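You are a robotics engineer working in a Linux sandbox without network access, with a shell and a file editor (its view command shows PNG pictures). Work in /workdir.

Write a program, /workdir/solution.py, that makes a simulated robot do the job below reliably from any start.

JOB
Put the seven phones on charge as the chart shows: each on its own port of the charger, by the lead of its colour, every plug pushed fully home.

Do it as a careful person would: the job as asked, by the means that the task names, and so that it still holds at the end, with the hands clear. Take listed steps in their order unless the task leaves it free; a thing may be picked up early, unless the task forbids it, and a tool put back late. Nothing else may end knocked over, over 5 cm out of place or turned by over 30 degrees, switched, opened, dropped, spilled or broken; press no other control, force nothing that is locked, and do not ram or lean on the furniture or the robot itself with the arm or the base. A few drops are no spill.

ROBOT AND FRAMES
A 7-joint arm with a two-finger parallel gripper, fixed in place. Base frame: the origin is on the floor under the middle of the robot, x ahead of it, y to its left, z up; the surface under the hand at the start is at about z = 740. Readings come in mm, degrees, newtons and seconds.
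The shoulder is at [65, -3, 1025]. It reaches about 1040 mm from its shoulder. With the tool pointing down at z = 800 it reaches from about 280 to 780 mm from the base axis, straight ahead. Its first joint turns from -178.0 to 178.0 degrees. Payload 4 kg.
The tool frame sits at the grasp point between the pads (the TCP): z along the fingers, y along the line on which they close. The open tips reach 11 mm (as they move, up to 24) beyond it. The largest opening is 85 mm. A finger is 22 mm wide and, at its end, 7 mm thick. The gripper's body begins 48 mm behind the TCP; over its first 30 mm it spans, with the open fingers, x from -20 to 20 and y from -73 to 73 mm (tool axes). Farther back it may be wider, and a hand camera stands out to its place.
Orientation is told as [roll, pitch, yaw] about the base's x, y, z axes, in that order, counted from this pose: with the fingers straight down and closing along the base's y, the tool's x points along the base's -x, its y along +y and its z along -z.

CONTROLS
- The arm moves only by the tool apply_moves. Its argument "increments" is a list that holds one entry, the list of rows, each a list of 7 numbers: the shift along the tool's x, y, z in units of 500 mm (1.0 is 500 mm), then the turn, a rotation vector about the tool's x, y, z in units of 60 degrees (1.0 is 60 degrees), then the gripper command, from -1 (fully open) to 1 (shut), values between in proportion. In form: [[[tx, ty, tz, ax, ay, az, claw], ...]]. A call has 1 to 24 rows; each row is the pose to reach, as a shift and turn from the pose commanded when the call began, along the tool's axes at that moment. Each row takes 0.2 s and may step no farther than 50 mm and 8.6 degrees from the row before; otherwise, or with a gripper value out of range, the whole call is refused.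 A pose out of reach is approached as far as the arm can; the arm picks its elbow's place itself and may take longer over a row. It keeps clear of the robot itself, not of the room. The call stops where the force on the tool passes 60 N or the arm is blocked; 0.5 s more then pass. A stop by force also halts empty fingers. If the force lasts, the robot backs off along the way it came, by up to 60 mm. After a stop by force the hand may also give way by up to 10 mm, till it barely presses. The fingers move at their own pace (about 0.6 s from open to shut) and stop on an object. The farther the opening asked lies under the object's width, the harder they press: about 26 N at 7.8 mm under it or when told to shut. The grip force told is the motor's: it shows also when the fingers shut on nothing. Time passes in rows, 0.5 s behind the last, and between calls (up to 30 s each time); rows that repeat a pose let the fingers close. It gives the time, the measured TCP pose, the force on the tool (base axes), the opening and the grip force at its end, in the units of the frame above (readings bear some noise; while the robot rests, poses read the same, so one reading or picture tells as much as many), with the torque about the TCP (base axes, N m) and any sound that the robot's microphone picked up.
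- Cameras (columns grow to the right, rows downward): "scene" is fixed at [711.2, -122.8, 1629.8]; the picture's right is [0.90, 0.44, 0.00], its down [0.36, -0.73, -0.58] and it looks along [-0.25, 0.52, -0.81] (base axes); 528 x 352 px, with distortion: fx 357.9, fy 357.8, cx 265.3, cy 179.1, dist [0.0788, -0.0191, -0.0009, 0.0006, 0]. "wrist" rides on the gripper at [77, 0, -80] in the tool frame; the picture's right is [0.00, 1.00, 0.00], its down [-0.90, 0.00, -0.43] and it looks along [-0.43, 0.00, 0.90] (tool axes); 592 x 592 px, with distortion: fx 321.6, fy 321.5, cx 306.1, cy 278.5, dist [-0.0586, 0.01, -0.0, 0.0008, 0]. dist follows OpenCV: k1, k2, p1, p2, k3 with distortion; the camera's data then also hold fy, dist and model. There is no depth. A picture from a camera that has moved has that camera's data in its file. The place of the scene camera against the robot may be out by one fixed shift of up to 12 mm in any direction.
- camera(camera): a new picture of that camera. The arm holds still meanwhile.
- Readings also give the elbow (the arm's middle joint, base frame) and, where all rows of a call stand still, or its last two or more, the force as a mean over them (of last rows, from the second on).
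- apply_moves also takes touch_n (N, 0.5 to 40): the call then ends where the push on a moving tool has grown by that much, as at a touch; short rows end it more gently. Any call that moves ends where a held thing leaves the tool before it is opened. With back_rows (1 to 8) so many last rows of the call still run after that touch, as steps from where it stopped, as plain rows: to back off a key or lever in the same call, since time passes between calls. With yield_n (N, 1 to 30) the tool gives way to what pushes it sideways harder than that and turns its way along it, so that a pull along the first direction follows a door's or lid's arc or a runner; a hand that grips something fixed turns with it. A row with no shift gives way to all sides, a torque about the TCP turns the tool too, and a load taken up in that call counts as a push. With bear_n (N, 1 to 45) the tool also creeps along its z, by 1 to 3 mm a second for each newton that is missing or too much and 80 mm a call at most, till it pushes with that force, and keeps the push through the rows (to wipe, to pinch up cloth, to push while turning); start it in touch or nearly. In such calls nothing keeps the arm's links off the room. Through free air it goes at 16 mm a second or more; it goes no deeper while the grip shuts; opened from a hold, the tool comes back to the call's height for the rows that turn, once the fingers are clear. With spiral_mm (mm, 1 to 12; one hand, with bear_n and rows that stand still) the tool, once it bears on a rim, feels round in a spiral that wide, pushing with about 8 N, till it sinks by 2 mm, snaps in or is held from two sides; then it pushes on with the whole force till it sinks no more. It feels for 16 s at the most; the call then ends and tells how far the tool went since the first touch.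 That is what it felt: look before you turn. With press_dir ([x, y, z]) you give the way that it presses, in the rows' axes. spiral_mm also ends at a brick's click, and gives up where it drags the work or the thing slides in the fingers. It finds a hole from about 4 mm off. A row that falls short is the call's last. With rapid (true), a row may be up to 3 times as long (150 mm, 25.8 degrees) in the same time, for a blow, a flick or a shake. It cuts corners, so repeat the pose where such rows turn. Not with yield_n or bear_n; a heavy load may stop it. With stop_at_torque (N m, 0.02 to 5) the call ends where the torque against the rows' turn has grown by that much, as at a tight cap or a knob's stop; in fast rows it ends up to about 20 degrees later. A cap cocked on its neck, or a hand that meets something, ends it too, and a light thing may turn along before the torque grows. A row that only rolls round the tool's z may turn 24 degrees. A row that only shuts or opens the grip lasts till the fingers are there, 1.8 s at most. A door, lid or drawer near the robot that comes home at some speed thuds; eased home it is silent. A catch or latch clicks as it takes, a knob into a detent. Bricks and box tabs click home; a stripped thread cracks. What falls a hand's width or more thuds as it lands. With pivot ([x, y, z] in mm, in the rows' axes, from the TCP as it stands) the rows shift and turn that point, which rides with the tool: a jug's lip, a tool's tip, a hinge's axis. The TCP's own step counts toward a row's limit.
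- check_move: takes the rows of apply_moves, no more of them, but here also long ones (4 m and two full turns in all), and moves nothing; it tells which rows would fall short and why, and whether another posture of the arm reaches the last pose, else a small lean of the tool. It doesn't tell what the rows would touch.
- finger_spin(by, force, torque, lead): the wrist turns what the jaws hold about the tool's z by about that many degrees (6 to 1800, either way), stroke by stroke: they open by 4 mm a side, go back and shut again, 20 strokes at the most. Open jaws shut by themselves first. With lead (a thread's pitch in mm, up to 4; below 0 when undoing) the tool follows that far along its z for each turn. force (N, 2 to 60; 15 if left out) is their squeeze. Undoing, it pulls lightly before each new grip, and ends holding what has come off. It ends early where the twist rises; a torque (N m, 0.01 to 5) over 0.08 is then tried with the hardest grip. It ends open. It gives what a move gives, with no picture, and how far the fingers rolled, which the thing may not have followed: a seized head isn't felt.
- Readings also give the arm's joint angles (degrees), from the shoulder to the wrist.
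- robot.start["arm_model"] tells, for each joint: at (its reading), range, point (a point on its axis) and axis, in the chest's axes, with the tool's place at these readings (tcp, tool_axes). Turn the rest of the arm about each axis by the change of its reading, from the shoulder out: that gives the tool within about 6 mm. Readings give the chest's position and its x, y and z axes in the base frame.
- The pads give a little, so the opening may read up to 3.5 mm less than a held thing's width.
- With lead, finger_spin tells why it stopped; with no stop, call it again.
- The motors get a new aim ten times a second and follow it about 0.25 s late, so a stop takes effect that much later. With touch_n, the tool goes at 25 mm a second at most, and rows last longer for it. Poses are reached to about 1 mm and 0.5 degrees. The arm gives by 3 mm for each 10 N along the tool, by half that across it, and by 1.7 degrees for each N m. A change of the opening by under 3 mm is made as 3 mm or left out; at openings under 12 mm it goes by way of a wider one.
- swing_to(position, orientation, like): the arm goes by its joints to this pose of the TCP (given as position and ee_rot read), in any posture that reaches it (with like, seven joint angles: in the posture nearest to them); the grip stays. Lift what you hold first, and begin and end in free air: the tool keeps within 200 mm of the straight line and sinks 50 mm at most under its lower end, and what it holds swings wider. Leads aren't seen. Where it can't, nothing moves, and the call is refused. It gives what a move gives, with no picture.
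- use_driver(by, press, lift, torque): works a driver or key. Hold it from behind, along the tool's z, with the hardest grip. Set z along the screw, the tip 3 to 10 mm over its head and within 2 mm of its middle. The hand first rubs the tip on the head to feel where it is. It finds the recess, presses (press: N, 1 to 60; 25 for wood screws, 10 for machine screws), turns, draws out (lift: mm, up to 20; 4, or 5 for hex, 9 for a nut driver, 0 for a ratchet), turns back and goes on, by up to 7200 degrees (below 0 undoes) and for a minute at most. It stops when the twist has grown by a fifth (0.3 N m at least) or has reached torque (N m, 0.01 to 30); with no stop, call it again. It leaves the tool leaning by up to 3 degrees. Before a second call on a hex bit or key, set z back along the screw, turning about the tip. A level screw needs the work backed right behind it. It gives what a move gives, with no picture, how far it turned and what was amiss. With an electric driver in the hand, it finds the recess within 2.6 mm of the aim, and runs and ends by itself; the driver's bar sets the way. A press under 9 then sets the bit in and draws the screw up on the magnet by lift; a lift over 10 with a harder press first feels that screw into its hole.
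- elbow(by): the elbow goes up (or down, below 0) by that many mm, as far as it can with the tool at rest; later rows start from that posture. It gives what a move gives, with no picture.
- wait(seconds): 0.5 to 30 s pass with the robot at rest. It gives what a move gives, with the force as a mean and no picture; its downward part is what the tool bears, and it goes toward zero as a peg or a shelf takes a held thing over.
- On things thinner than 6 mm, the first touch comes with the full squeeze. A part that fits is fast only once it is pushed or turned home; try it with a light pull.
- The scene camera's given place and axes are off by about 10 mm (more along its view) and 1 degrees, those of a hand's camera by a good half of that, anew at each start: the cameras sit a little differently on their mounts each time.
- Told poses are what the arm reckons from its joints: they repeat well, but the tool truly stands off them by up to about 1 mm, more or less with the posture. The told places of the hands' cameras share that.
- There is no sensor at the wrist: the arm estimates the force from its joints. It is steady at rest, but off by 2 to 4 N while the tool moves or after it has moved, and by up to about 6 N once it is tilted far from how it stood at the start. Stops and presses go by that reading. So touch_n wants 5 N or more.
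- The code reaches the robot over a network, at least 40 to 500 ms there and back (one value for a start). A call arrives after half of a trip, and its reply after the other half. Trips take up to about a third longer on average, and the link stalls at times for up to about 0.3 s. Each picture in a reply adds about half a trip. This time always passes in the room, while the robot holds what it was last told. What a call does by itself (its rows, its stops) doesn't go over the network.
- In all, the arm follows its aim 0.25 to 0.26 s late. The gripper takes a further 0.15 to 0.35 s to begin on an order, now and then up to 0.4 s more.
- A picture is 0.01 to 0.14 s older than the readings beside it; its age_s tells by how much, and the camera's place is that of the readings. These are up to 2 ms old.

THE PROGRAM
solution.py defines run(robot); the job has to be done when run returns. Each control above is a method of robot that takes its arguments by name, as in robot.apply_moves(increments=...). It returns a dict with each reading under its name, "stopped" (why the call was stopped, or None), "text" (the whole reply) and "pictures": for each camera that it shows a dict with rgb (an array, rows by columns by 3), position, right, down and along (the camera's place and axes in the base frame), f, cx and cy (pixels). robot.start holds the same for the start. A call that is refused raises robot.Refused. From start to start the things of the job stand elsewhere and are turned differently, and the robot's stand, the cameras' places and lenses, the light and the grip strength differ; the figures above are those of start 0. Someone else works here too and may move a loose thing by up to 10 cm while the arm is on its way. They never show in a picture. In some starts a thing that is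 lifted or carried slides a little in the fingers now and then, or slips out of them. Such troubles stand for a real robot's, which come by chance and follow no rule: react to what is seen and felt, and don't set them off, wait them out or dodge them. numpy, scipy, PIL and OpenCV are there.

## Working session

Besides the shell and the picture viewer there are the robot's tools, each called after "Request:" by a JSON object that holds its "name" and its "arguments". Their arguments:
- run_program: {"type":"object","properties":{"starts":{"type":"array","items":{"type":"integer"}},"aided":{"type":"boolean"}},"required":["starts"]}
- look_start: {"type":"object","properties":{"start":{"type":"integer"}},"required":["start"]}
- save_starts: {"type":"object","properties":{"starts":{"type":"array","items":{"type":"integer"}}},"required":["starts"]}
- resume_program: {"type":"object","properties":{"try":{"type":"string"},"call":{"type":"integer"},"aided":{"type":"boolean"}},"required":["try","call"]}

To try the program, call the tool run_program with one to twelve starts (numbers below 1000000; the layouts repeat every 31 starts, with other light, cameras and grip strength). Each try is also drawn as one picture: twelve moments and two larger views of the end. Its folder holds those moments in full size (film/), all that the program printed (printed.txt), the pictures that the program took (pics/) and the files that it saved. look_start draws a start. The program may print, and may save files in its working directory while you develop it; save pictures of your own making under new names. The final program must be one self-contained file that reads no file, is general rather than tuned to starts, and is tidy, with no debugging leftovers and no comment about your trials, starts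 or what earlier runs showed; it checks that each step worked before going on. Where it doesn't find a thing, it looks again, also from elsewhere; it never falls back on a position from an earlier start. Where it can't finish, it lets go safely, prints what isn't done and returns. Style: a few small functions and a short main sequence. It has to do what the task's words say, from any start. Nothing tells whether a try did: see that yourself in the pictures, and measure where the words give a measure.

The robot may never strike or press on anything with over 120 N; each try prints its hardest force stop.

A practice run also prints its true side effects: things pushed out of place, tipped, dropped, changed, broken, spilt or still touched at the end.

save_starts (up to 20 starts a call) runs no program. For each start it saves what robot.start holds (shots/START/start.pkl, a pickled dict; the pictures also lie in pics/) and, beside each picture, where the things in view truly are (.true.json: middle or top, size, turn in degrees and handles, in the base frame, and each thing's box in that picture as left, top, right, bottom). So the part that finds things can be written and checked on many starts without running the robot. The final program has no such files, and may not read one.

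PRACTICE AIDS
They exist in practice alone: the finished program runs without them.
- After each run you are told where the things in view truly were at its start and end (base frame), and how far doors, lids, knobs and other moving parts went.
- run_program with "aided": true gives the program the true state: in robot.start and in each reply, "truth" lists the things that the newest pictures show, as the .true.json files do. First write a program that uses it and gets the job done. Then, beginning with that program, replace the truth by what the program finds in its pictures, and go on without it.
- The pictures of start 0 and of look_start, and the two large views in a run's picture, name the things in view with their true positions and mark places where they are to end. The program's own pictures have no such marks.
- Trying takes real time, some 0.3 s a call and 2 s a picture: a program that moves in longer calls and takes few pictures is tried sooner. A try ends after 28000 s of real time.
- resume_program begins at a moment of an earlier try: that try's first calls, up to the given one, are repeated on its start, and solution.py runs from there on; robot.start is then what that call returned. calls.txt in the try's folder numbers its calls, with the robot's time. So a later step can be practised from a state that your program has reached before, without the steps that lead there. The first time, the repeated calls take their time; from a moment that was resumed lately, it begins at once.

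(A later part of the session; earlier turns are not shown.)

```bash
cd /workdir; cat > an.py <<'E'
import sys,re,subprocess,glob
# anomalies only: python an.py 18 [starts]
run=int(sys.argv[1]); starts=sys.argv[2:] or [d.split('start')[1] for d in sorted(glob.glob('runs/%03d_*'%run))]
for s in starts:
    o=subprocess.run(['python','lc.py',f'{run}:{s}'],capture_output=True,text=True).stdout.strip().split(' ',1)[1].split(' | ')
    out=[];n=0
    for e in o:
        e=re.sub(r' (FT\S+|way\S+|p-\d+|L)(?= |$)','',e); e=re.sub(r' (FT\S+|way\S+|p-\d+|L)(?= |$)','',e)
        if re.fullmatch(r'\d*:\w+[.>] \S+( SET)?',e) and '>' not in e.split()[0]: n+=1; continue
        if re.fullmatch(r'\d*:\w+> \S+( P-?[\d.]+\*)?',e): n+=1; continue
        out.append((f'({n}) ' if n else '')+e); n=0
    print(f'{run}:{s}',' | '.join(out))
E
python an.py 18 44 16 17 18 19 20 21 22 23 24 27; cat runs/018_*/printed.txt
```

```text
18:44 (14) 40:bluS. -81,124,43 SET [bl/or 363 0.98] [or/bl 367 0.99] HOOKor-bl | (6) 69:oraS. -72,-125,-30 SET [re/ye 378 0.89] [ye/re 364 0.71] HOOKre-ye | (3) 94:yelR. -68,292,22 DRAW37 [-100 273.] [99.4 0 0.] w2.9 | 96:yelR. -95,264,-10 low(0:4.6) low(-38:-0.6) w0.0 | (2) 101:redW. -84,231,-6 low(0:3.2) low(-38:-0.3) w0.0 | 103:redW. -64,228,-5 DRAW98 [-162 231.] [53.1 0 0.] w1.9 | (1) 111:yelR. -81,216,-37 DRAW37 [-118 216.] [21.8 0 0.] w1.9 | 113:yelR. -111,231,-17 low(0:4.5) low(-38:-1.0) w0.0 | (3) 119:yelW. -137,204,-9 low(0:3.6) low(-38:-0.5) SET | 129:yelR. -90,236,27 SET [bl/gr 386 0.81] [gr/bl 386 0.85] HOOKbl-gr | (8) 177:yelW> -54,185,9 FF0.6/-0 P4.5 !slip P3.8(w0.0) LOST | 180:yelW> -22,23,-30 DRAW102 [-120 52.] [45 0 0.] w1.9 | (11) 1216 CHECK
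18:16 (13) 32:oraS. -109,-96,30 !slip LOST | (3) 40:redS. -78,321,27 SET [re/ye 378 1.0] [gr/or 379 0.98] [or/gr 386 0.87] HOOKgr-or | (8) 93:bluW> -55,45,-1 !slip LOST | 95:bluW> -46,45,-5 FF2.2/-0 P3.1* | (1) 101:redW> -48,271,19 P4.7*(w0.0) | (3) 113:blaW> -48,-268,-1 FF1.7/0 P2.6* | (5) 814 CHECK
18:17 (13) 40:blaW. -68,-271,-29 SET [bl/or 370 0.91] [or/bl 360 0.72] HOOKor-bl | (6) 65:oraS. -69,-127,-25 SET [bl/gr 381 0.89] [gr/bl 386 0.71] HOOKgr-bl | (4) 97:greR. -90,-248,1 SET [bl/gr 387 0.94] | (14) 873 CHECK
18:18 (12) 33:whiS. -57,451,4 SET [bl/gr 384 0.83] [gr/bl 377 0.71] HOOKgr-bl | (19) 727 CHECK whs1.03/2.0 res1.17/1.75
18:19 (15) 42:oraW. -58,-47,31 SET [re/wh 387 0.72] [gr/or 386 1.0] [or/gr 383 0.97] HOOKgr-or | (19) 761 CHECK
18:20 (18) 65:blaS> -55,-309,1 P-4.2 P-3.1 P-2.5 P4.6* | (6) 86:blaW> -45,-264,3 FF1.6/-1 P2.1* | (5) 662 CHECK
18:21 (12) 32:whiS. -52,430,1 SET [re/ye 388 0.99] [gr/or 385 0.8] [or/gr 379 0.49] HOOKgr-or | (8) 82:yelW> -55,186,0 tilt(-3 z3.5 1.02) FF0.3/2 FF-0.7/-0 P2.9* | (10) 729 CHECK
18:22 (5) 18:bluS. -118,73,-29 DRAW86 [-204 79.] [36.9 0 0.] w2.9 | (9) 37:whiW. -141,359,-37 tilt(-4 z4.0 1.08) w0.0 | (3) 48:yelR. -50,205,0 DRAW50 [-100 207.] [36.9 0 0.] w2.9 | 50:yelR. -85,208,3 SET [re/wh 386 1.0] [gr/or 379 0.9] [or/gr 383 0.37] HOOKgr-or | (19) 826 CHECK blw0.58/-0.25
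18:23 (14) 37:whiS. -76,394,-19 SET [re/ye 383 0.85] [ye/re 386 0.59] HOOKre-ye | (4) 60:redW. -92,246,9 SET [gr/or 386 0.09] [bl/gr 385 0.95] [gr/bl 385 0.06] | (4) 90:redW> -57,267,2 FF-3.5/1 P-0.6* | (7) 116:redS> -64,291,59 SET | (3) 781 CHECK rew1.06/2.5 | 132:redW! ? P0.8 | 802 CHECK
18:24 (15) 37:whiS. -46,459,4 SET [or/gr 387 0.73] | (14) 662 CHECK
18:27 (6) 19:bluS. -131,54,20 tilt(43 z5.0 0.55) SET | (10) 39:whiS. -105,412,10 SET [re/wh 387 0.95] [bl/gr 386 0.87] | (8) 87:blaW> -46,-264,-1 P-3.8 P3.6* | (5) 666 CHECK
call limit
```

```bash
cd /workdir && python lc.py 18:26 | cut -c1-4500
```

```text
18:26 10:redS. -136,280,19 SET | 12:redW. -110,235,-25 | 13:redW. -111,235,-26 w0.0 | 15:redW. -110,235,-25 w0.0 | 17:redW. -108,237,-27 DRAW36 [-140 254.] [18.4 0 0.] w0.8 | 19:redW. -129,238,-25 w0.0 | 21:redW. -128,238,-26 w0.0 | 23:redW. -128,238,-26 DRAW49 [-172 259.] [21.8 0 0.] w0.0 | 25:yelR. -143,182,12 SET | 27:yelW. -121,135,-36 | 28:yelW. -122,135,-37 w0.0 | 30:yelW. -122,135,-36 w0.0 | 32:yelW. -122,135,-37 DRAW61 [-172 171.] [12.2 0 0.] w0.0 | 34:yelW. -122,136,-36 | 35:yelW. -122,135,-36 w0.0 | 37:yelW. -122,134,-38 w0.0 | 39:yelW. -124,132,-38 DRAW56 [-168 167.] [9.4 0 0.] w0.0 | 41:bluS. -92,80,22 SET | 43:blaS. -87,-265,-26 SET | 45:blaW. -64,-225,-30 w0.0 | 47:blaW. -64,-226,-29 w0.0 | 49:blaW. -64,-227,-28 DRAW43 [-102 -206.] [18.4 0 0.] w1.1 | 51:blaW. -92,-206,-4 w0.0 | 53:blaW. -93,-207,-5 w0.0 | 55:blaW. -92,-206,-4 DRAW50 [-142 -202.] [36.8 0 0.] w0.0 | 57:greR. -192,-226,-47 | 58:greR. -192,-226,-48 tilt(4 z-3.0 0.99) SET | 60:greW. -111,-149,27 | 61:greW. -110,-149,25 w0.0 | 63:greW. -114,-137,34 w0.0 | 65:greW. -116,-134,33 DRAW53 [-160 -163.] [-285.2 0 0.] w0.0 | 67:greW. -116,-135,33 | 68:greW. -115,-134,33 w0.0 | 70:greW. -116,-134,34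 w0.0 | 72:greW. -115,-134,34 DRAW45 [-153 -159.] [-282.2 0 0.] w0.8 | 74:oraS. -69,-63,-35 SET | 76:oraW. -45,-29,16 | 77:oraW. -44,-28,15 w0.0 | 79:oraW. -45,-27,18 SET | 81:bluW. -47,66,-7 | 82:bluW. -47,66,-6 way-5,0 SET | 84:whiW. -72,367,21 w0.0 | 86:whiW. -72,367,21 w0.0 | 88:whiW. -72,368,20 DRAW41 [-110 353.] [68.2 0 0.] w0.8 | 90:whiW. -101,354,6 w0.0 | 92:whiW. -101,354,6 w0.0 | 94:whiW. -101,353,7 DRAW33 [-133 350.] [53.1 0 0.] w0.8 | 96:whiS. -109,400,17 p-15 SET | 102:whiW. -121,345,4 way-5,4 w0.0 | 104:whiW. -121,344,4 w0.0 | 106:whiW. -120,345,3 DRAW32 [-152 344.] [49.0 0 0.] w0.3 | 108:whiW. -150,339,-15 w0.0 | 110:whiW. -150,339,-15 way0,4 w0.0 | 112:whiW. -149,338,-17 DRAW40 [-187 350.] [21.8 0 0.] w0.0 | 114:redW. -131,238,-27 way0,-12 w2.0 | 116:redW. -133,237,-27 way0,-8 w2.5 | 118:redW. -134,236,-26 DRAW36 [-165 253.] [15.2 0 0.] way0,-8 w0.8 | 120:redW. -163,252,-6 w0.0 | 122:redW. -163,249,-10 w0.0 | 124:redW. -163,249,-11 DRAW39 [-201 256.] [32.9 0 0.] w1.1 | 126:yelW. -139,145,-45 w2.5 | 128:yelW. -129,158,-37 w0.0 | 130:yelW. -129,157,-37 DRAW47 [-167 184.] [12.2 0 0.] w0.3 | 132:yelW. -148,176,-19 w0.0 | 134:yelW. -148,176,-20 w0.0 | 136:yelW. -147,175,-20 DRAW40 [-185 189.] [25.3 0 0.] w1.1 | 138:blaS. -80,-294,-13 SET | 140:blaW. -109,-191,26 w0.0 | 142:blaW. -108,-191,25 w0.0 | 144:blaW. -108,-191,27 DRAW68 [-170 -220.] [-295.3 0 0.] w0.0 | 146:blaW. -109,-192,28 | 147:blaW. -108,-191,27 w0.0 | 149:blaW. -110,-187,27 w0.0 | 151:blaW. -110,-187,26 DRAW63 [-166 -216.] [-291.8 0 0.] w0.0 | 153:greW. -132,-151,45 w0.0 | 155:greW. -132,-151,45 w0.0 | 157:greW. -135,-147,45 DRAW45 [-167 -179.] [-270 0 0.] w0.8 | 159:greW. -142,-166,27 w0.0 | 161:greW. -142,-166,26 w0.0 | 163:greW. -141,-165,27 DRAW76 [-209 -199.] [-291.8 0 0.] w0.0 | 165:redS. -127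,319,-4 w0.0 | 167:redS. -128,318,-4 w0.0 | 169:redS. -129,317,-4 DRAW82 [-209 332.] [21.8 0 0.] w0.0 | 171:redS. -129,317,-4 | 172:redS. -128,317,-5 w0.0 | 174:redS. -129,318,-5 w0.0 | 176:redS. -130,316,-5 DRAW75 [-204 329.] [21.8 0 0.] w0.0 [re/ye 144 0.96] [re/wh 158 0.01] [bl/gr 373 0.97] | 200:whiS> -82,391,-17 p-15 P2.4* | 203:blaS> -55,-308,0 P3.6* | 206:bluW> -56,46,-23 way-5,0 w0.0 | 208:bluW> -57,44,-23 way-5,0 w0.0 | 210:bluW> -57,43,-24 DRAW35 [-89 57.] [21.8 0 0.] w1.1 | 212:bluW> -88,58,-10 way0,4 !slip FF2.1/-1 LOST | 215:bluW> -28,22,10 way-5,4 w0.0 | 217:bluW> -28,24,8 way-5,4
```

```bash
cd /workdir && wc -l parts/*.py && cat parts/base.py
```

```text
  186 parts/base.py
  108 parts/calib.py
   46 parts/dev.py
  506 parts/job.py
  193 parts/plugs.py
   20 parts/survey0.py
 1059 total
import itertools
from collections import namedtuple

import cv2
import numpy as np
from scipy.sparse import diags
from scipy.sparse.csgraph import dijkstra
from scipy.spatial.transform import Rotation

TABLE = 740.0
BAY_Y = [391, 309, 227, 145, -145, -227, -309]
PORT_Y = [81, 54, 27, 0, -27, -54, -81]
PORT_Z = 38.0
COLOURS = ["white", "red", "yellow", "blue", "orange", "green", "black"]
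PHONE_KIND = dict(zip(COLOURS, ["small", "small", "round", "small", "small", "round", "small"]))
KINDS = {"wide": (22, 16, 10), "small": (20, 13.5, 8), "round": (21, 11, 14), "cable": (20, 10, 0)}
TINTS = {"red": (0.7, -0.37, -0.33), "orange": (0.54, -0.03, -0.51), "yellow": (0.33, 0.28, -0.61),
         "green": (-0.38, 0.41, -0.03), "blue": (-0.56, -0.2, 0.76)}
SHOULDER = np.array([60.0, 0.0, 1025.0])
DOWN = np.diag([-1.0, 1.0, -1.0])
CAMERA_AT = np.array([76.6, 0.0, -80.4])
CAMERA_AXES = Rotation.from_euler("xyz", [-25.5, 0, 90], degrees=True).as_matrix()
UP = np.array([0.0, 0.0, 1.0])
FINGER_TIP = 24.0

End = namedtuple("End", "colour kind")
Plug = namedtuple("Plug", "end at yaw pitch score wideness")
Grip = namedtuple("Grip", "at angles opening plug")
Job = namedtuple("Job", "arm station lying seated")
ENDS = [End(colour, kind) for colour in COLOURS for kind in (PHONE_KIND[colour], "wide")]
NEIGHBOURS = [(ENDS[outer], ENDS[inner]) for outer, inner in ((7, 9), (5, 6), (3, 4), (1, 2), (11, 8), (13, 10))]


def turn(yaw, pitch=0.0, roll=0.0):
    return Rotation.from_euler("ZYX", [yaw, pitch, roll], degrees=True).as_matrix()


def wrap(angle):
    return (angle + 180) % 360 - 180


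def bearing(point):
    return np.degrees(np.arctan2(point[1] - SHOULDER[1], point[0] - SHOULDER[0]))


def lattice(centre, span, step):
    axes = [c + np.arange(-a, a + 1e-6, b) for c, a, b in zip(centre, span, step)]
    return np.stack(np.meshgrid(*axes), -1).reshape(-1, len(axes))


class View:
    """A picture with the place and lens of its camera."""

    def __init__(self, picture, mount=np.zeros(6)):
        self.rgb = picture["rgb"]
        self.lens = np.array([[picture["f"], 0, picture["cx"]], [0, picture["fy"], picture["cy"]], [0, 0, 1]])
        self.dist = np.array(picture["dist"], float)
        self.hand_axes = np.array([picture[k] for k in ("right", "down", "along")], float).T @ CAMERA_AXES.T
        self.hand = picture["position"] - self.hand_axes @ CAMERA_AT
        self.remount(mount)

    def remount(self, mount):
        axes = self.hand_axes @ Rotation.from_rotvec(mount[3:], degrees=True).as_matrix()
        self.at, self.axes = self.hand + self.hand_axes @ mount[:3] + axes @ CAMERA_AT, axes @ CAMERA_AXES

    def project(self, points):
        c = (points - self.at) @ self.axes
        xy = np.clip(c[..., :2] / np.maximum(c[..., 2:], 1), -1.6, 1.6)
        x, y, r = xy[..., 0], xy[..., 1], (xy ** 2).sum(-1)
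        k1, k2, p1, p2, _ = self.dist
        g = 1 + k1 * r + k2 * r * r
        xy = np.stack([x * g + 2 * p1 * x * y + p2 * (r + 2 * x * x), y * g + 2 * p2 * x * y + p1 * (r + 2 * y * y)], -1)
        return xy * np.diag(self.lens)[:2] + self.lens[:2, 2]

    def rays(self, pixels):
        flat = cv2.undistortPoints(np.asarray(pixels, float).reshape(-1, 1, 2), self.lens, self.dist)[:, 0]
        rays = np.c_[flat, np.ones(len(flat))]
        return rays / np.linalg.norm(rays, axis=1, keepdims=True)

    def sample(self, image, points):
        uv = self.project(points).astype(np.float32)
        return cv2.remap(image, uv[..., 0], uv[..., 1], cv2.INTER_LINEAR, borderValue=[float(np.median(image[::8, ::8]))] * 4)

    def sees(self, points):
        """Which points lie in the picture and are not behind the open fingers."""
        u, v = np.moveaxis(self.project(points), -1, 0)
        return (np.abs(u - 296) < 290) & (v > 6) & ((v < 315) | ((np.abs(u - 306) < 70) & (v < 480)))

    def shade(self, blur):
        return cv2.GaussianBlur(np.log(self.rgb.astype(np.float32).mean(2) + 10), (0, 0), blur)


class Arm:
    """Straight moves in the base frame. Yaw is not wrapped, so it also tells the winding of the last joint."""

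    def __init__(self, robot):
        self.robot, self.reply, self.opening, self.mount = robot, robot.start, 85.0, np.zeros(6)
        self.bias, self.snaps = np.zeros(3), 0
        self.angles = np.array([robot.start["joint angles"][6] - 180 + bearing(robot.start["position"]), 0, 0])
        self.sync()

    def measured(self):
        return self.reply["position"] + self.bias

    def side(self):
        return 1 if self.angles[0] > bearing(self.at) - 180 else -1

    def sync(self):
        roll, pitch, yaw = self.reply["ee_rot"]
        self.at = self.measured()
        self.angles = np.array([self.angles[0] + wrap(yaw - self.angles[0]), pitch, roll])

    def rows(self, poses):
        axes, claw = turn(*self.angles) @ DOWN, float(np.clip(1 - self.opening / 42.5, -1, 1))
        return [[*(axes.T @ (at - self.at) / 500),
                 *(Rotation.from_matrix(axes.T @ turn(*angles) @ DOWN).as_rotvec(degrees=True) / 60), claw]
                for at, angles in poses]

    def move(self, at=None, angles=None, opening=None, step=45.0, hold=0, **options):
        """Returns whether the move ran to its end."""
        at = self.at if at is None else np.asarray(at, float)
        angles = self.angles if angles is None else np.asarray(angles, float)
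        self.opening = self.opening if opening is None else opening
        count = int(max(np.linalg.norm(at - self.at) / step, np.linalg.norm(angles - self.angles) / 7.5)) + 1
        poses = list(zip(np.linspace(self.at, at, count + 1), np.linspace(self.angles, angles, count + 1)))[1:]
        poses += poses[-1:] * hold
        while poses:
            part, poses = poses[:22], poses[22:]
            self.reply = self.robot.apply_moves(increments=[self.rows(part)], **options)
            self.snaps += "snap" in self.reply["text"]
            if self.reply["stopped"] or "out of reach" in self.reply["text"]:
                self.sync()
                return False
            self.at, self.angles = part[-1]
        return True

    def look(self):
        """Takes a picture; from then on the arm counts its position as the picture does."""
        view = View(self.robot.camera(camera="wrist")["pictures"]["wrist"], self.mount)
        change = view.hand - self.measured()
        self.at, self.bias = self.at + change, self.bias + change
        if np.linalg.norm(self.at - view.hand) > 3:
            self.sync()
        return view

    def look_at(self, target, distance, angles):
        axes = turn(*angles) @ DOWN
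        self.move(target - axes @ (CAMERA_AT + distance * CAMERA_AXES[:, 2]), angles, opening=85, hold=1)
        return self.look()


def place(poses, points):
    """Station points as base points, for each pose (x, y, yaw)."""
    poses = np.atleast_2d(poses)
    c, s = np.cos(np.radians(poses[:, 2:3])), np.sin(np.radians(poses[:, 2:3]))
    x, y, z = np.asarray(points, float).T[:3]
    return np.stack([poses[:, :1] + c * x - s * y, poses[:, 1:2] + s * x + c * y, TABLE + z + 0 * c], -1)


def spot(station, x, y, z):
    return place(station, [(x, y, z)])[0, 0]


def local(station, points):
    return (points - [*station[:2], TABLE]) @ turn(station[2])


def likeness(values, pattern):
    values, pattern = values - values.mean(-1, keepdims=True), pattern - pattern.mean()
    return values @ pattern / np.sqrt((values ** 2).sum(-1) + 1e-3 * len(pattern)) / np.linalg.norm(pattern)


def spot_station(view, poses):
    """The pose at which the dark charger and phones stand out best from the table, and its score."""
    marks = [(x, y, 68, -1) for x in (12, 70, 120, 190) for y in (-88, -40, 0, 40, 88)]
    marks += [(x, y + d, 47, -1) for y in np.delete(BAY_Y, [2, 5]) for x in (15, 40, 125) for d in (-24, 24)]
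    marks += [(x, y, 0, 1) for x in (-15, -45) for y in range(-380, 461, 40)]
    marks += [(x, y, 0, 1) for x in (20, 70, 120) for y in (-390, -420, 470, 500)]
    marks = np.array(marks + [(220, y, 0, 1) for y in (-320, -280, 300, 350, 400)], float)
    for blur in (2, 1):
        shade = view.shade(blur)
        scores = np.concatenate([likeness(view.sample(shade, place(part, marks)), marks[:, 3])
                                 for part in np.array_split(poses, len(poses) // 5000 + 1)])
        best = poses[scores.argmax()]
        poses = lattice(best, (24, 24, 5), (3, 3, 0.5))
    return best, scores.max()
```

```bash
cd /workdir && cat parts/job.py
```

```text
def wound(yaw, at, side):
    """The yaw as the arm counts it with its last joint wound to this side."""
    return bearing(at) + wrap(yaw - bearing(at)) - (360 if side < 0 else 0)


def reachable(at, angles):
    wrist = at + 309.5 * turn(*angles)[:, 2]
    span = np.linalg.norm(wrist - SHOULDER)
    swivel = np.degrees(np.arccos(np.clip((314 ** 2 + span ** 2 - 421 ** 2) / (628 * span), -1, 1)))
    return span < 724 and abs(angles[0] - bearing(wrist) + 180) < 172 + min(0.9 * swivel, 40)


def look_down(arm, target, distance, swing=12):
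    """A picture of a place, from as steeply above as the arm reaches."""
    side = arm.side()
    for pitch in range(10, -45, -5):
        angles = (wound(bearing(target) - swing * side, target, side), pitch, 0)
        at = target - turn(*angles) @ DOWN @ (CAMERA_AT + distance * CAMERA_AXES[:, 2])
        if np.linalg.norm(at + 309.5 * turn(*angles)[:, 2] - SHOULDER) < 700:
            break
    return arm.look_at(target, distance, angles)


def table_views(arm, station, x=-110, shift=0):
    return [look_down(arm, spot(station, x, y + shift, 0), 320) for y in (420, 170, -80, -330)]


def station_guesses(arm):
    anywhere = lattice((450, 200, 20), (450, 700, 90), (20, 20, 5))
    yield spot_station(View(arm.robot.start["pictures"]["scene"]), anywhere)[0]
    for heading in (45, 0, 90, -45):
        yield spot_station(look_down(arm, np.array([*(SHOULDER + turn(heading) @ [600, 0, 0])[:2], TABLE]), 480), anywhere)[0]


def find_station(arm):
    """The station's pose (x, y, yaw) and views of the table before it; also calibrates the hand camera."""
    for station in station_guesses(arm):
        side = arm.side()
        for _ in range(3):
            guess, target = station, spot(station, -30, 30, 0)
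            views = [arm.look_at(target, 430, (wound(station[2] - 15 * side, target, side), 0, 0))]
            station, score = spot_station(views[0], lattice(guess, (160, 160, 12), (10, 10, 3)))
            log("coarse", guess, station, score)
            if np.linalg.norm(station - guess) < 60:
                break
        if score < 0.6:
            continue
        for target, distance, yaw, pitch, roll in (((-20, 60, 40), 220, -60, -10, 10), ((0, 0, 45), 170, -30, -25, 0),
                                                   ((0, 0, 45), 200, -5, -10, 15), ((0, -20, 45), 190, -15, -15, -10)):
            target = spot(station, *np.multiply(target, (1, side, 1)))
            views.append(arm.look_at(target, distance, (wound(station[2] + yaw * side, target, side), pitch, roll * side)))
        views += table_views(arm, station)
        arm.mount, support = fit_mount(views)
        station, score = fit_charger(views[1:5], station)
        log("station", station, score, arm.mount, support)
        if score > 0.2 and support > 30:
            return station, views[5:]
    return None, []


def behind_seated(job, view, plug):
    sockets = [socket(job.station, end) - out * turn(job.station[2])[:, 0]
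               for end in job.seated if end.colour == plug.end.colour for out in (0, 20 * (end.kind != "wide"))]
    return any(np.linalg.norm(np.cross(plug.at - view.at, at - view.at)) < 14 * np.linalg.norm(plug.at - view.at) for at in sockets)


def note_plugs(job, views, colour):
    """Notes where the views show this lead's plugs lying; returns the ends that were seen."""
    found = [plug for view in views for plug in find_plugs(view, job.station, colour)
             if plug.score > 0.72 and not behind_seated(job, view, plug)]
    found.sort(key=lambda plug: -plug.score)
    found = [a for k, a in enumerate(found) if all(np.linalg.norm(a.at - b.at) > 14 for b in found[:k])]
    log(" seen", colour, [(p.end.kind, local(job.station, p.at)[:2], round(wrap(p.yaw - job.station[2])), round(float(p.score), 2), round(float(p.wideness), 2)) for p in found])
    ends = [end for end in ENDS if end.colour == colour]
    loose = [end for end in ends if end not in job.seated]
    if len(found) > 1 and (len(loose) == 2 or found[1].score > 0.9):
        found = sorted(found[:2], key=lambda plug: plug.wideness)
    else:
        ends = sorted(loose, key=lambda end: unlikeness(job, found[0], end))[:1] if found else []
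    for end, plug in zip(ends, found):
        job.lying[end] = plug._replace(end=end)
        job.seated.discard(end)
    return ends


def unlikeness(job, plug, end):
    distance = np.linalg.norm(job.lying[end].at - plug.at) if end in job.lying else 60
    return min(distance, 60) / 200 + plug.wideness * (-1 if end.kind == "wide" else 1)


def survey(job, views=None):
    """Finds the plugs that are not home, if need be by looking again from other places."""
    job.lying.clear()
    for x, shift in ((-110, 0), (-170, 90), (-50, -90)):
        missing = {end.colour for end in ENDS if end not in job.seated and end not in job.lying}
        views = missing and (views or table_views(job.arm, job.station, x, shift))
        for colour in missing:
            note_plugs(job, views, colour)
        views = None


def check_sockets(job):
    """Looks at every socket and notes which plugs are in; returns how far each of them stands out."""
    arm, station = job.arm, job.station
    views = {y: look_down(arm, spot(station, 5, y, PORT_Z), 200) for y in (350, 186, -186, -300)}
    views[0] = look_down(arm, spot(station, -15, -50 * arm.side(), PORT_Z), 200, swing=90)
    fits = {}
    for end in ENDS:
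        y = local(station, socket(station, end))[1]
        fits[end] = fit_seated(views[min(views, key=lambda aim: abs(aim - y))], station, end)
        log(" socket", *end, round(float(fits[end][0]), 2), fits[end][1])
    job.seated.clear()
    job.seated.update(end for end in ENDS if fits[end][0] > 0.45)
    return {end: fits[end][1] for end in job.seated}


def lane(end):
    """The y of the plug's own strip of the table, over which no other lead hangs before the plug's turn."""
    y = BAY_Y[COLOURS.index(end.colour)]
    return y - np.sign(y) * (41 if abs(y) > 145 else 100) * (end.kind == "wide")


def tips(at, angles):
    return at - FINGER_TIP * turn(*angles)[:, 2]


def overhang(angles):
    """How far the fingertips' lowest corner lies under their middle."""
    return 11 * abs(np.sin(np.radians(angles[1]))) + 18 * abs(np.sin(np.radians(angles[2])))


def grip_pose(plug, side, skew, pitch, roll):
    length, width, _ = KINDS[plug.end.kind]
    angles = np.array([wound(plug.yaw + skew, plug.at, side), plug.pitch + pitch, roll], float)
    at = plug.at + turn(plug.yaw, plug.pitch) @ [-4, 0, 0.3 if plug.end.kind == "wide" else -0.5]
    at[2] = max(at[2], TABLE + 1 + overhang(angles))
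    return Grip(at + FINGER_TIP * turn(*angles)[:, 2], angles, width + 8 + length * abs(np.sin(np.radians(skew))), plug)


def carried(grip, at, yaw):
    """The hand's pose that brings the gripped plug level to a new place and yaw."""
    plug = grip.plug
    reach = (grip.at - plug.at) @ turn(plug.yaw, plug.pitch)
    return at + turn(yaw) @ reach, grip.angles + [wrap(yaw - plug.yaw), -plug.pitch, 0]


def hand_clear(station, at, angles, opening):
    """Whether the hand keeps off the charger, the racks and the phones."""
    parts = [(11, 7, -24), (8, 13, -17), (14, 20, 14), (14, 31, 28), (20, 13, 20), (20, 60, 48)]
    points = np.array([(a * x, b * (y + opening / 2), z) for x, y, z in parts for a in (-1, 1) for b in (-1, 1)])
    x, y, z = local(station, at + points @ turn(*angles).T).T
    top = np.where(x > -2.5, np.where(np.abs(y) < 102, 71, 50), 32)
    return not np.any((x > -8) & (np.abs(y - 41) < 400) & (z < top))


def under_charger_plugs(job, at):
    gaps = [(at - socket(job.station, end)) @ turn(job.station[2]) for end in job.seated if end.kind == "wide"]
    return any(x > -42 and abs(y) < 38 and z < -12 for x, y, z in gaps)


def plan_grip(job, plug, target, ways):
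    """The first of these ways (skew, pitch, roll) to grip the plug with which it can be taken to the target."""
    if under_charger_plugs(job, plug.at):
        return None
    for way, side in itertools.product(ways, (job.arm.side(), -job.arm.side())):
        grip = grip_pose(plug, side, *way)
        if (reachable(grip.at + 40 * UP, grip.angles) and reachable(*carried(grip, target, job.station[2]))
                and hand_clear(job.station, *grip[:3])):
            return grip
    return None


def plugging_grip(job, plug):
    ways = [(0, pitch, 0) for pitch in ([0] if plug.end.kind == "wide" else [0, -10, -15, -20, -25, -30])]
    return plan_grip(job, plug, socket(job.station, plug.end) + turn(job.station[2]) @ [12, 0, 10], ways)


def moving_grip(job, plug, rest):
    ways = itertools.product((0, 15, -15, 30, -30, 180), (0, -10, -20, -25, -30, -35), (0, 8, -8))
    ways = sorted(ways, key=lambda way: min(abs(way[0]), 40) + abs(way[1]) + 3 * abs(way[2]))
    return plan_grip(job, plug._replace(pitch=0), rest + 40 * UP, ways)


def resting_place(job, end, nearest):
    """A free place in the plug's lane, at this x or farther out, from which it can be plugged in."""
    for x in range(nearest, -230, -10):
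        at = spot(job.station, x, lane(end), 4.5)
        free = all(np.linalg.norm(at - plug.at) > 35 for plug in job.lying.values() if plug.end != end)
        if free and plugging_grip(job, Plug(end, spot(job.station, x + 10, lane(end), 4.5), job.station[2], 0, 1, 0)):
            break
    return at


def settle(arm, at, within, **options):
    """Moves, then takes up what the hand stayed short."""
    arm.move(at, **options)
    for _ in range(2):
        miss = at - arm.measured()
        if within < np.abs(miss).max() < 3:
            arm.move(arm.at + 0.6 * miss)


def hover(arm, at, angles, opening=85):
    """Goes above a pose; the last joint is wound round in the open."""
    over = at + 70 * UP
    while not reachable(over, angles) and np.linalg.norm(over - at) < 150:
        over = over - 10 * turn(bearing(over))[:, 0]
    if abs(angles[0] - arm.angles[0]) > 100:
        middle = (over + arm.at) / 2
        middle = middle + turn(bearing(middle))[:, 0] * min(0, 520 - np.linalg.norm((middle - SHOULDER)[:2]))
        middle[2] = TABLE + 190
        arm.move(middle, (arm.angles[0], 0, 0))
        arm.move(middle, (angles[0], 0, 0))
    arm.move(over, angles, opening=opening, hold=1)


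def look_from_aside(arm, grip):
    across = turn(grip.plug.yaw)[:, 1]
    hover(arm, grip.at - 70 * np.copysign(1, across @ (grip.at - SHOULDER)) * across, grip.angles)
    return arm.look()


def way_in(job, views, grip):
    """The shift from the grip at which the shut fingers can come down without meeting a hanging cable."""
    axes, grid = turn(grip.angles[0]), lattice((0, 0, 21.5), (44, 38, 12.5), (1, 1, 5)).reshape(77, 89 * 6, 3)
    cables = cables_at(views, job.station, grip.plug, tips(*grip[:2]) + grid @ axes.T).reshape(77, 89, 6).max(2)
    cables = cv2.blur(cables.astype(np.float32), (27, 19))
    shifts = [(x, y, 0) for x in range(-30, 31, 5) for y in range(-28, 29, 4)
              if hand_clear(job.station, grip.at + axes @ (x, y, 0), grip.angles, 0)]
    best = min(shifts, key=lambda shift: max(cables[38 + shift[1], 44 + shift[0]], 0.06) + 0.001 * np.linalg.norm(shift))
    log(" way", np.array(best, float), round(float(cables[38, 44]), 3), round(float(cables[38 + best[1], 44 + best[0]]), 3))
    return axes @ best


def holds(arm):
    return arm.reply["gripper_width"] > 8


def let_go(arm, opening):
    arm.move(opening=opening, hold=2)
    arm.move([*arm.at[:2], TABLE + 105], step=12)


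def come_down(job, grip, over):
    """Lowers the open fingers round the plug; if a neighbour is in the way, they come down further along and plough in."""
    arm = job.arm
    for along in (0, -38, 32, -58):
        shift = along * turn(grip.angles[0])[:, 0]
        if hand_clear(job.station, grip.at + shift, grip.angles, grip.opening):
            arm.move(over + shift, opening=grip.opening, step=6)
            arm.move(grip.at + shift, step=4, touch_n=8)
            log(" lower", along, arm.measured() - grip.at - shift)
            if (arm.measured() - grip.at)[2] < 2:
                settle(arm, grip.at, 0.8, step=4, touch_n=8)
                break
            arm.move(over + shift)
    log(" down", arm.measured() - grip.at, arm.reply["wrist_force"])
    return np.linalg.norm(arm.measured() - grip.at) < 3


def pick(job, grip, aside):
    """Comes down shut beside any cable over the plug, brushes it away and takes the plug. Returns the grip or None."""
    arm, plug = job.arm, grip.plug
    over = grip.at + UP * (7.5 + overhang(grip.angles - [0, plug.pitch, 0]))
    hover(arm, grip.at + aside, grip.angles, opening=0)
    arm.move(over + aside + 35 * UP, step=20)
    arm.move(over + aside, step=7, touch_n=10)
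    if aside.any():
        arm.move(over, step=5, touch_n=10)
    if come_down(job, grip, over):
        arm.move(opening=0, hold=3)
        log(" shut", arm.measured() - grip.at, arm.reply["gripper_width"], arm.reply["grip_force"])
        if plug.end.kind == "cable" or -1.2 < arm.reply["gripper_width"] - KINDS[plug.end.kind][1] < 1.6:
            return grip._replace(at=arm.measured())
    let_go(arm, grip.opening)
    return None


def set_down(job, grip, rest):
    """Lays the held plug at its resting place. Returns whether it was still held there."""
    arm = job.arm
    at, angles = carried(grip, rest, job.station[2])
    if holds(arm) and arm.move(at + 55 * UP, angles, step=20):
        arm.move(at + 0.5 * UP, step=6, touch_n=8)
    held = holds(arm)
    log(" set down", held, arm.measured() - at)
    at = np.array([*tips(arm.at, arm.angles)[:2], rest[2]])
    job.lying[grip.plug.end] = grip.plug._replace(at=at, yaw=job.station[2], pitch=0)
    let_go(arm, grip.opening)
    return held


def draw_back(job, views, plug):
    """Drags a plug that the fingers can't get at into the open, by its cable."""
    for cable in cable_holds(views[0], job.station, plug):
        (x, y, z), length = local(job.station, cable.at), np.linalg.norm(cable.at - plug.at)
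        rest = spot(job.station, min(x - 35, -80 - length), y, z + 3)
        grip = moving_grip(job, cable, rest)
        if grip:
            log(" draw back", round(length), np.array([x, y]), grip.angles)
            grip = pick(job, grip, way_in(job, views, grip))
            if grip:
                job.arm.move(*carried(grip, rest, job.station[2]), step=6, touch_n=12)
                let_go(job.arm, grip.opening)
                job.lying[plug.end] = plug._replace(at=rest + length * turn(job.station[2])[:, 0], yaw=job.station[2])
            return


def hemmed_in(job, plug):
    gaps = [(other.at - plug.at) @ turn(plug.yaw) for other in job.lying.values() if other.end != plug.end]
    return any(-26 < x < 17 and abs(y) < 21 for x, y, _ in gaps)


def push(arm, way, distance):
    """Pushes firmly, then takes the load off the plug."""
    arm.move(arm.at + way * distance, step=2, touch_n=25)
    log(" pushed", (arm.measured() - _NOTE["home"]) @ turn(_NOTE["station"][2]), arm.reply["wrist_force"] @ turn(_NOTE["station"][2]), arm.reply["gripper_width"], "snap" * ("snap" in arm.reply["text"]), (arm.reply["stopped"] or "")[:60])
    arm.move(arm.at + way * ((arm.measured() - arm.at) @ way + 1), step=5)


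def insert(job, grip):
    """Takes the held plug to its socket, feels for the opening and pushes it home. Returns whether it snapped in."""
    arm, axes, (_, width, tip) = job.arm, turn(job.station[2]), KINDS[grip.plug.end.kind]
    home, angles = carried(grip, socket(job.station, grip.plug.end), job.station[2])
    before = home + axes @ [-tip - 14, 0, 1]
    if not (arm.move(before + 21 * UP, angles, step=20) and holds(arm)):
        return False
    arm.move(before, step=5, touch_n=8)
    _NOTE.update(grip=tuple(grip[:3]), plug=(tuple(grip.plug.end), *grip.plug[1:]), home=home)
    arm.look()
    snaps = arm.snaps
    for n, (y, z) in enumerate(((0, -0.5), (0, -2), (0, 1), (0, 2.5), (1.3, -0.5), (-1.3, -0.5), (0, -0.5))):
        settle(arm, home + axes @ [-tip - 2, y, z], 0.6, step=3, touch_n=8)
        log(" lined", (arm.measured() - home) @ axes - [0, y, z - 0.5])
        entered = holds(arm) and arm.move(arm.at + 6.5 * axes[:, 0], step=0.5, touch_n=8)
        log(" felt", entered, (arm.measured() - home) @ axes + [tip, 0, 0], arm.reply["wrist_force"] @ axes)
        if entered or (n == 6 and holds(arm)):
            push(arm, axes[:, 0], tip + 10)
        if arm.snaps > snaps:
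            let_go(arm, width + 5)
            return True
        if not holds(arm):
            return False
        arm.move(home + axes @ [-tip - 5, y, z], step=3)
    arm.move(before, step=3)
    arm.move(before + 21 * UP, step=10)
    return False


def press_home(job, end, out, snapped):
    """Takes a plug that hangs at its socket and pushes it in; one that has never snapped in is laid down again."""
    arm, way = job.arm, turn(job.station[2])[:, 0]
    grip = plugging_grip(job, Plug(end, socket(job.station, end) - out * way, job.station[2], 0, 1, 0))
    log("bring", *end, "press", grip and grip.angles)
    grip = grip and pick(job, grip._replace(opening=grip.opening - 3), np.zeros(3))
    if grip:
        _NOTE.update(home=grip.at + out * way)
        snaps = arm.snaps
        push(arm, way, out + 14)
        if snapped or arm.snaps > snaps:
            job.seated.add(end)
            let_go(arm, grip.opening)
        else:
            job.seated.discard(end)
            arm.move(grip.at - 25 * way, step=3)
            arm.move(arm.at + 21 * UP, step=10)
            set_down(job, grip, resting_place(job, end, -75))


def look_closely(job, end, rest):
    """Looks at a plug from above till it lies as expected. Returns that view and one from aside, or None."""
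    for _ in range(4):
        plug = job.lying.get(end)
        if not plug:
            break
        grip = plugging_grip(job, plug) or moving_grip(job, plug, rest) or grip_pose(plug._replace(yaw=job.station[2]), job.arm.side(), 0, -20, 0)
        log("bring", *end, _NOTE["to"], grip.angles)
        _NOTE.update(plug=(tuple(plug.end), *plug[1:]), grip=tuple(grip[:3]))
        hover(job.arm, *grip[:2])
        view = job.arm.look()
        if end not in note_plugs(job, [view], end.colour):
            survey(job)
        elif np.linalg.norm(plug.at - job.lying[end].at) < 25 and abs(wrap(plug.yaw - job.lying[end].yaw)) < 35:
            return [view, look_from_aside(job.arm, grip)]
    return None


def bring(job, end, to_socket=False, place=None):
    """Takes a plug to its socket, to this place or else to its lane; looks at it afresh before each try."""
    arm, misses, drawn = job.arm, 0, False
    _NOTE["to"] = to_socket
    for nearest in (-55, -75, -95) * 2:
        rest = resting_place(job, end, nearest) if place is None else place
        views = look_closely(job, end, rest)
        if not views:
            return
        plug = fit_tilt(views, job.station, job.lying[end])
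        straight = to_socket and plugging_grip(job, plug)
        grip = straight or moving_grip(job, plug, rest)
        if not grip or misses == 2 or (hemmed_in(job, plug) and not drawn):
            draw_back(job, views, job.lying[end])
            misses, drawn = 0, True
            continue
        grip = pick(job, grip, way_in(job, views, grip))
        if not grip:
            misses += 1
            continue
        arm.move(arm.at + 55 * UP, step=15)
        if straight and holds(arm) and insert(job, grip):
            job.seated.add(end)
            del job.lying[end]
            return
        if set_down(job, grip, rest) and not to_socket:
            return


def in_lane(job, plug):
    x, y, _ = (plug.at - resting_place(job, plug.end, -55)) @ turn(job.station[2])
    return x > -25 and abs(y) < 12 and abs(wrap(plug.yaw - job.station[2])) < 30 and plugging_grip(job, plug)


def spread_out(job):
    """Lays the plugs in their lanes, in an order in which no lead crosses a lying plug."""
    def rank(end):
        leftward = local(job.station, job.lying[end].at)[1] < lane(end)
        return (0, -lane(end)) if leftward else (1, lane(end))

    for _ in range(2):
        strays = [end for end, plug in job.lying.items() if not in_lane(job, plug)]
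        for end in sorted(strays, key=rank):
            bring(job, end)
        if strays:
            survey(job)


def hooked(job, pair):
    """If the leads of these neighbouring plugs hook each other: the plugs, the one whose cable is on top first."""
    leads = [sorted((plug for plug in job.lying.values() if plug.end.colour == end.colour), key=lambda plug: plug.end != end)
             for end in pair]
    if min(map(len, leads)) < 2:
        return None
    middle = (lane(pair[0]) + lane(pair[1])) / 2
    aims = ((-50, 2 * lane(pair[0]) - middle), (-140, middle), (-50, 2 * lane(pair[1]) - middle))
    views = [look_down(job.arm, spot(job.station, x, y, 0), 230) for x, y in aims]
    spots = [covered_at(views, job.station, lead, other.colour) for lead, other in zip(leads, pair[::-1])]
    return None if None in spots else pair if spots[0] < spots[1] else pair[::-1]


def unhook(job):
    """Where two leads hook each other, winds their neighbouring plugs once round each other the opposite way."""
    for pair in NEIGHBOURS:
        for _ in range(2):
            order = hooked(job, pair)
            log("hooked", order)
            if not order:
                break
            top, under = order
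            x, gap = local(job.station, job.lying[under].at)[0], lane(under) - lane(top)
            for end, back, across in ((top, 38, 1.5), (under, 0, 0), (top, 38, 0.5), (under, 0, 1), (top, 0, 0)):
                bring(job, end, place=spot(job.station, x - back, lane(top) + across * gap, 4.5))
            survey(job)
            spread_out(job)


def plug_in(job):
    """Fills the outermost phones, the charger from the middle outward, then the phones from the outside inward."""
    for end in (ENDS[0], ENDS[-2]):
        bring(job, end, True)
    for end in sorted((end for end in job.lying if end.kind == "wide"), key=lambda end: (lane(end) < 0, abs(lane(end)))):
        bring(job, end, True)
    survey(job)
    for end in sorted((end for end in job.lying if end.kind != "wide"), key=lambda end: (lane(end) > 0, -abs(lane(end)))):
        bring(job, end, True)


def not_home(job):
    outs = check_sockets(job)
    return {end: outs.get(end, 4) for end in ENDS if outs.get(end, np.inf) > 2.2}


def run(robot):
    arm = Arm(robot)
    station, views = find_station(arm)
    if station is None:
        print("Not done: the charger was not found.")
        return
    job = Job(arm, station, {}, set())
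    _NOTE.update(station=station, mount=arm.mount)
    survey(job, views)
    spread_out(job)
    unhook(job)
    plug_in(job)
    snapped = set(job.seated)
    left = not_home(job)
    for _ in range(2):
        if left:
            survey(job)
            for end in set(left) - set(job.lying):
                press_home(job, end, left[end], end in snapped)
            plug_in(job)
            snapped = set(job.seated)
            left = not_home(job)
    for end in left:
        print(f"Not done: the {end.kind} {end.colour} plug is not home.")
```

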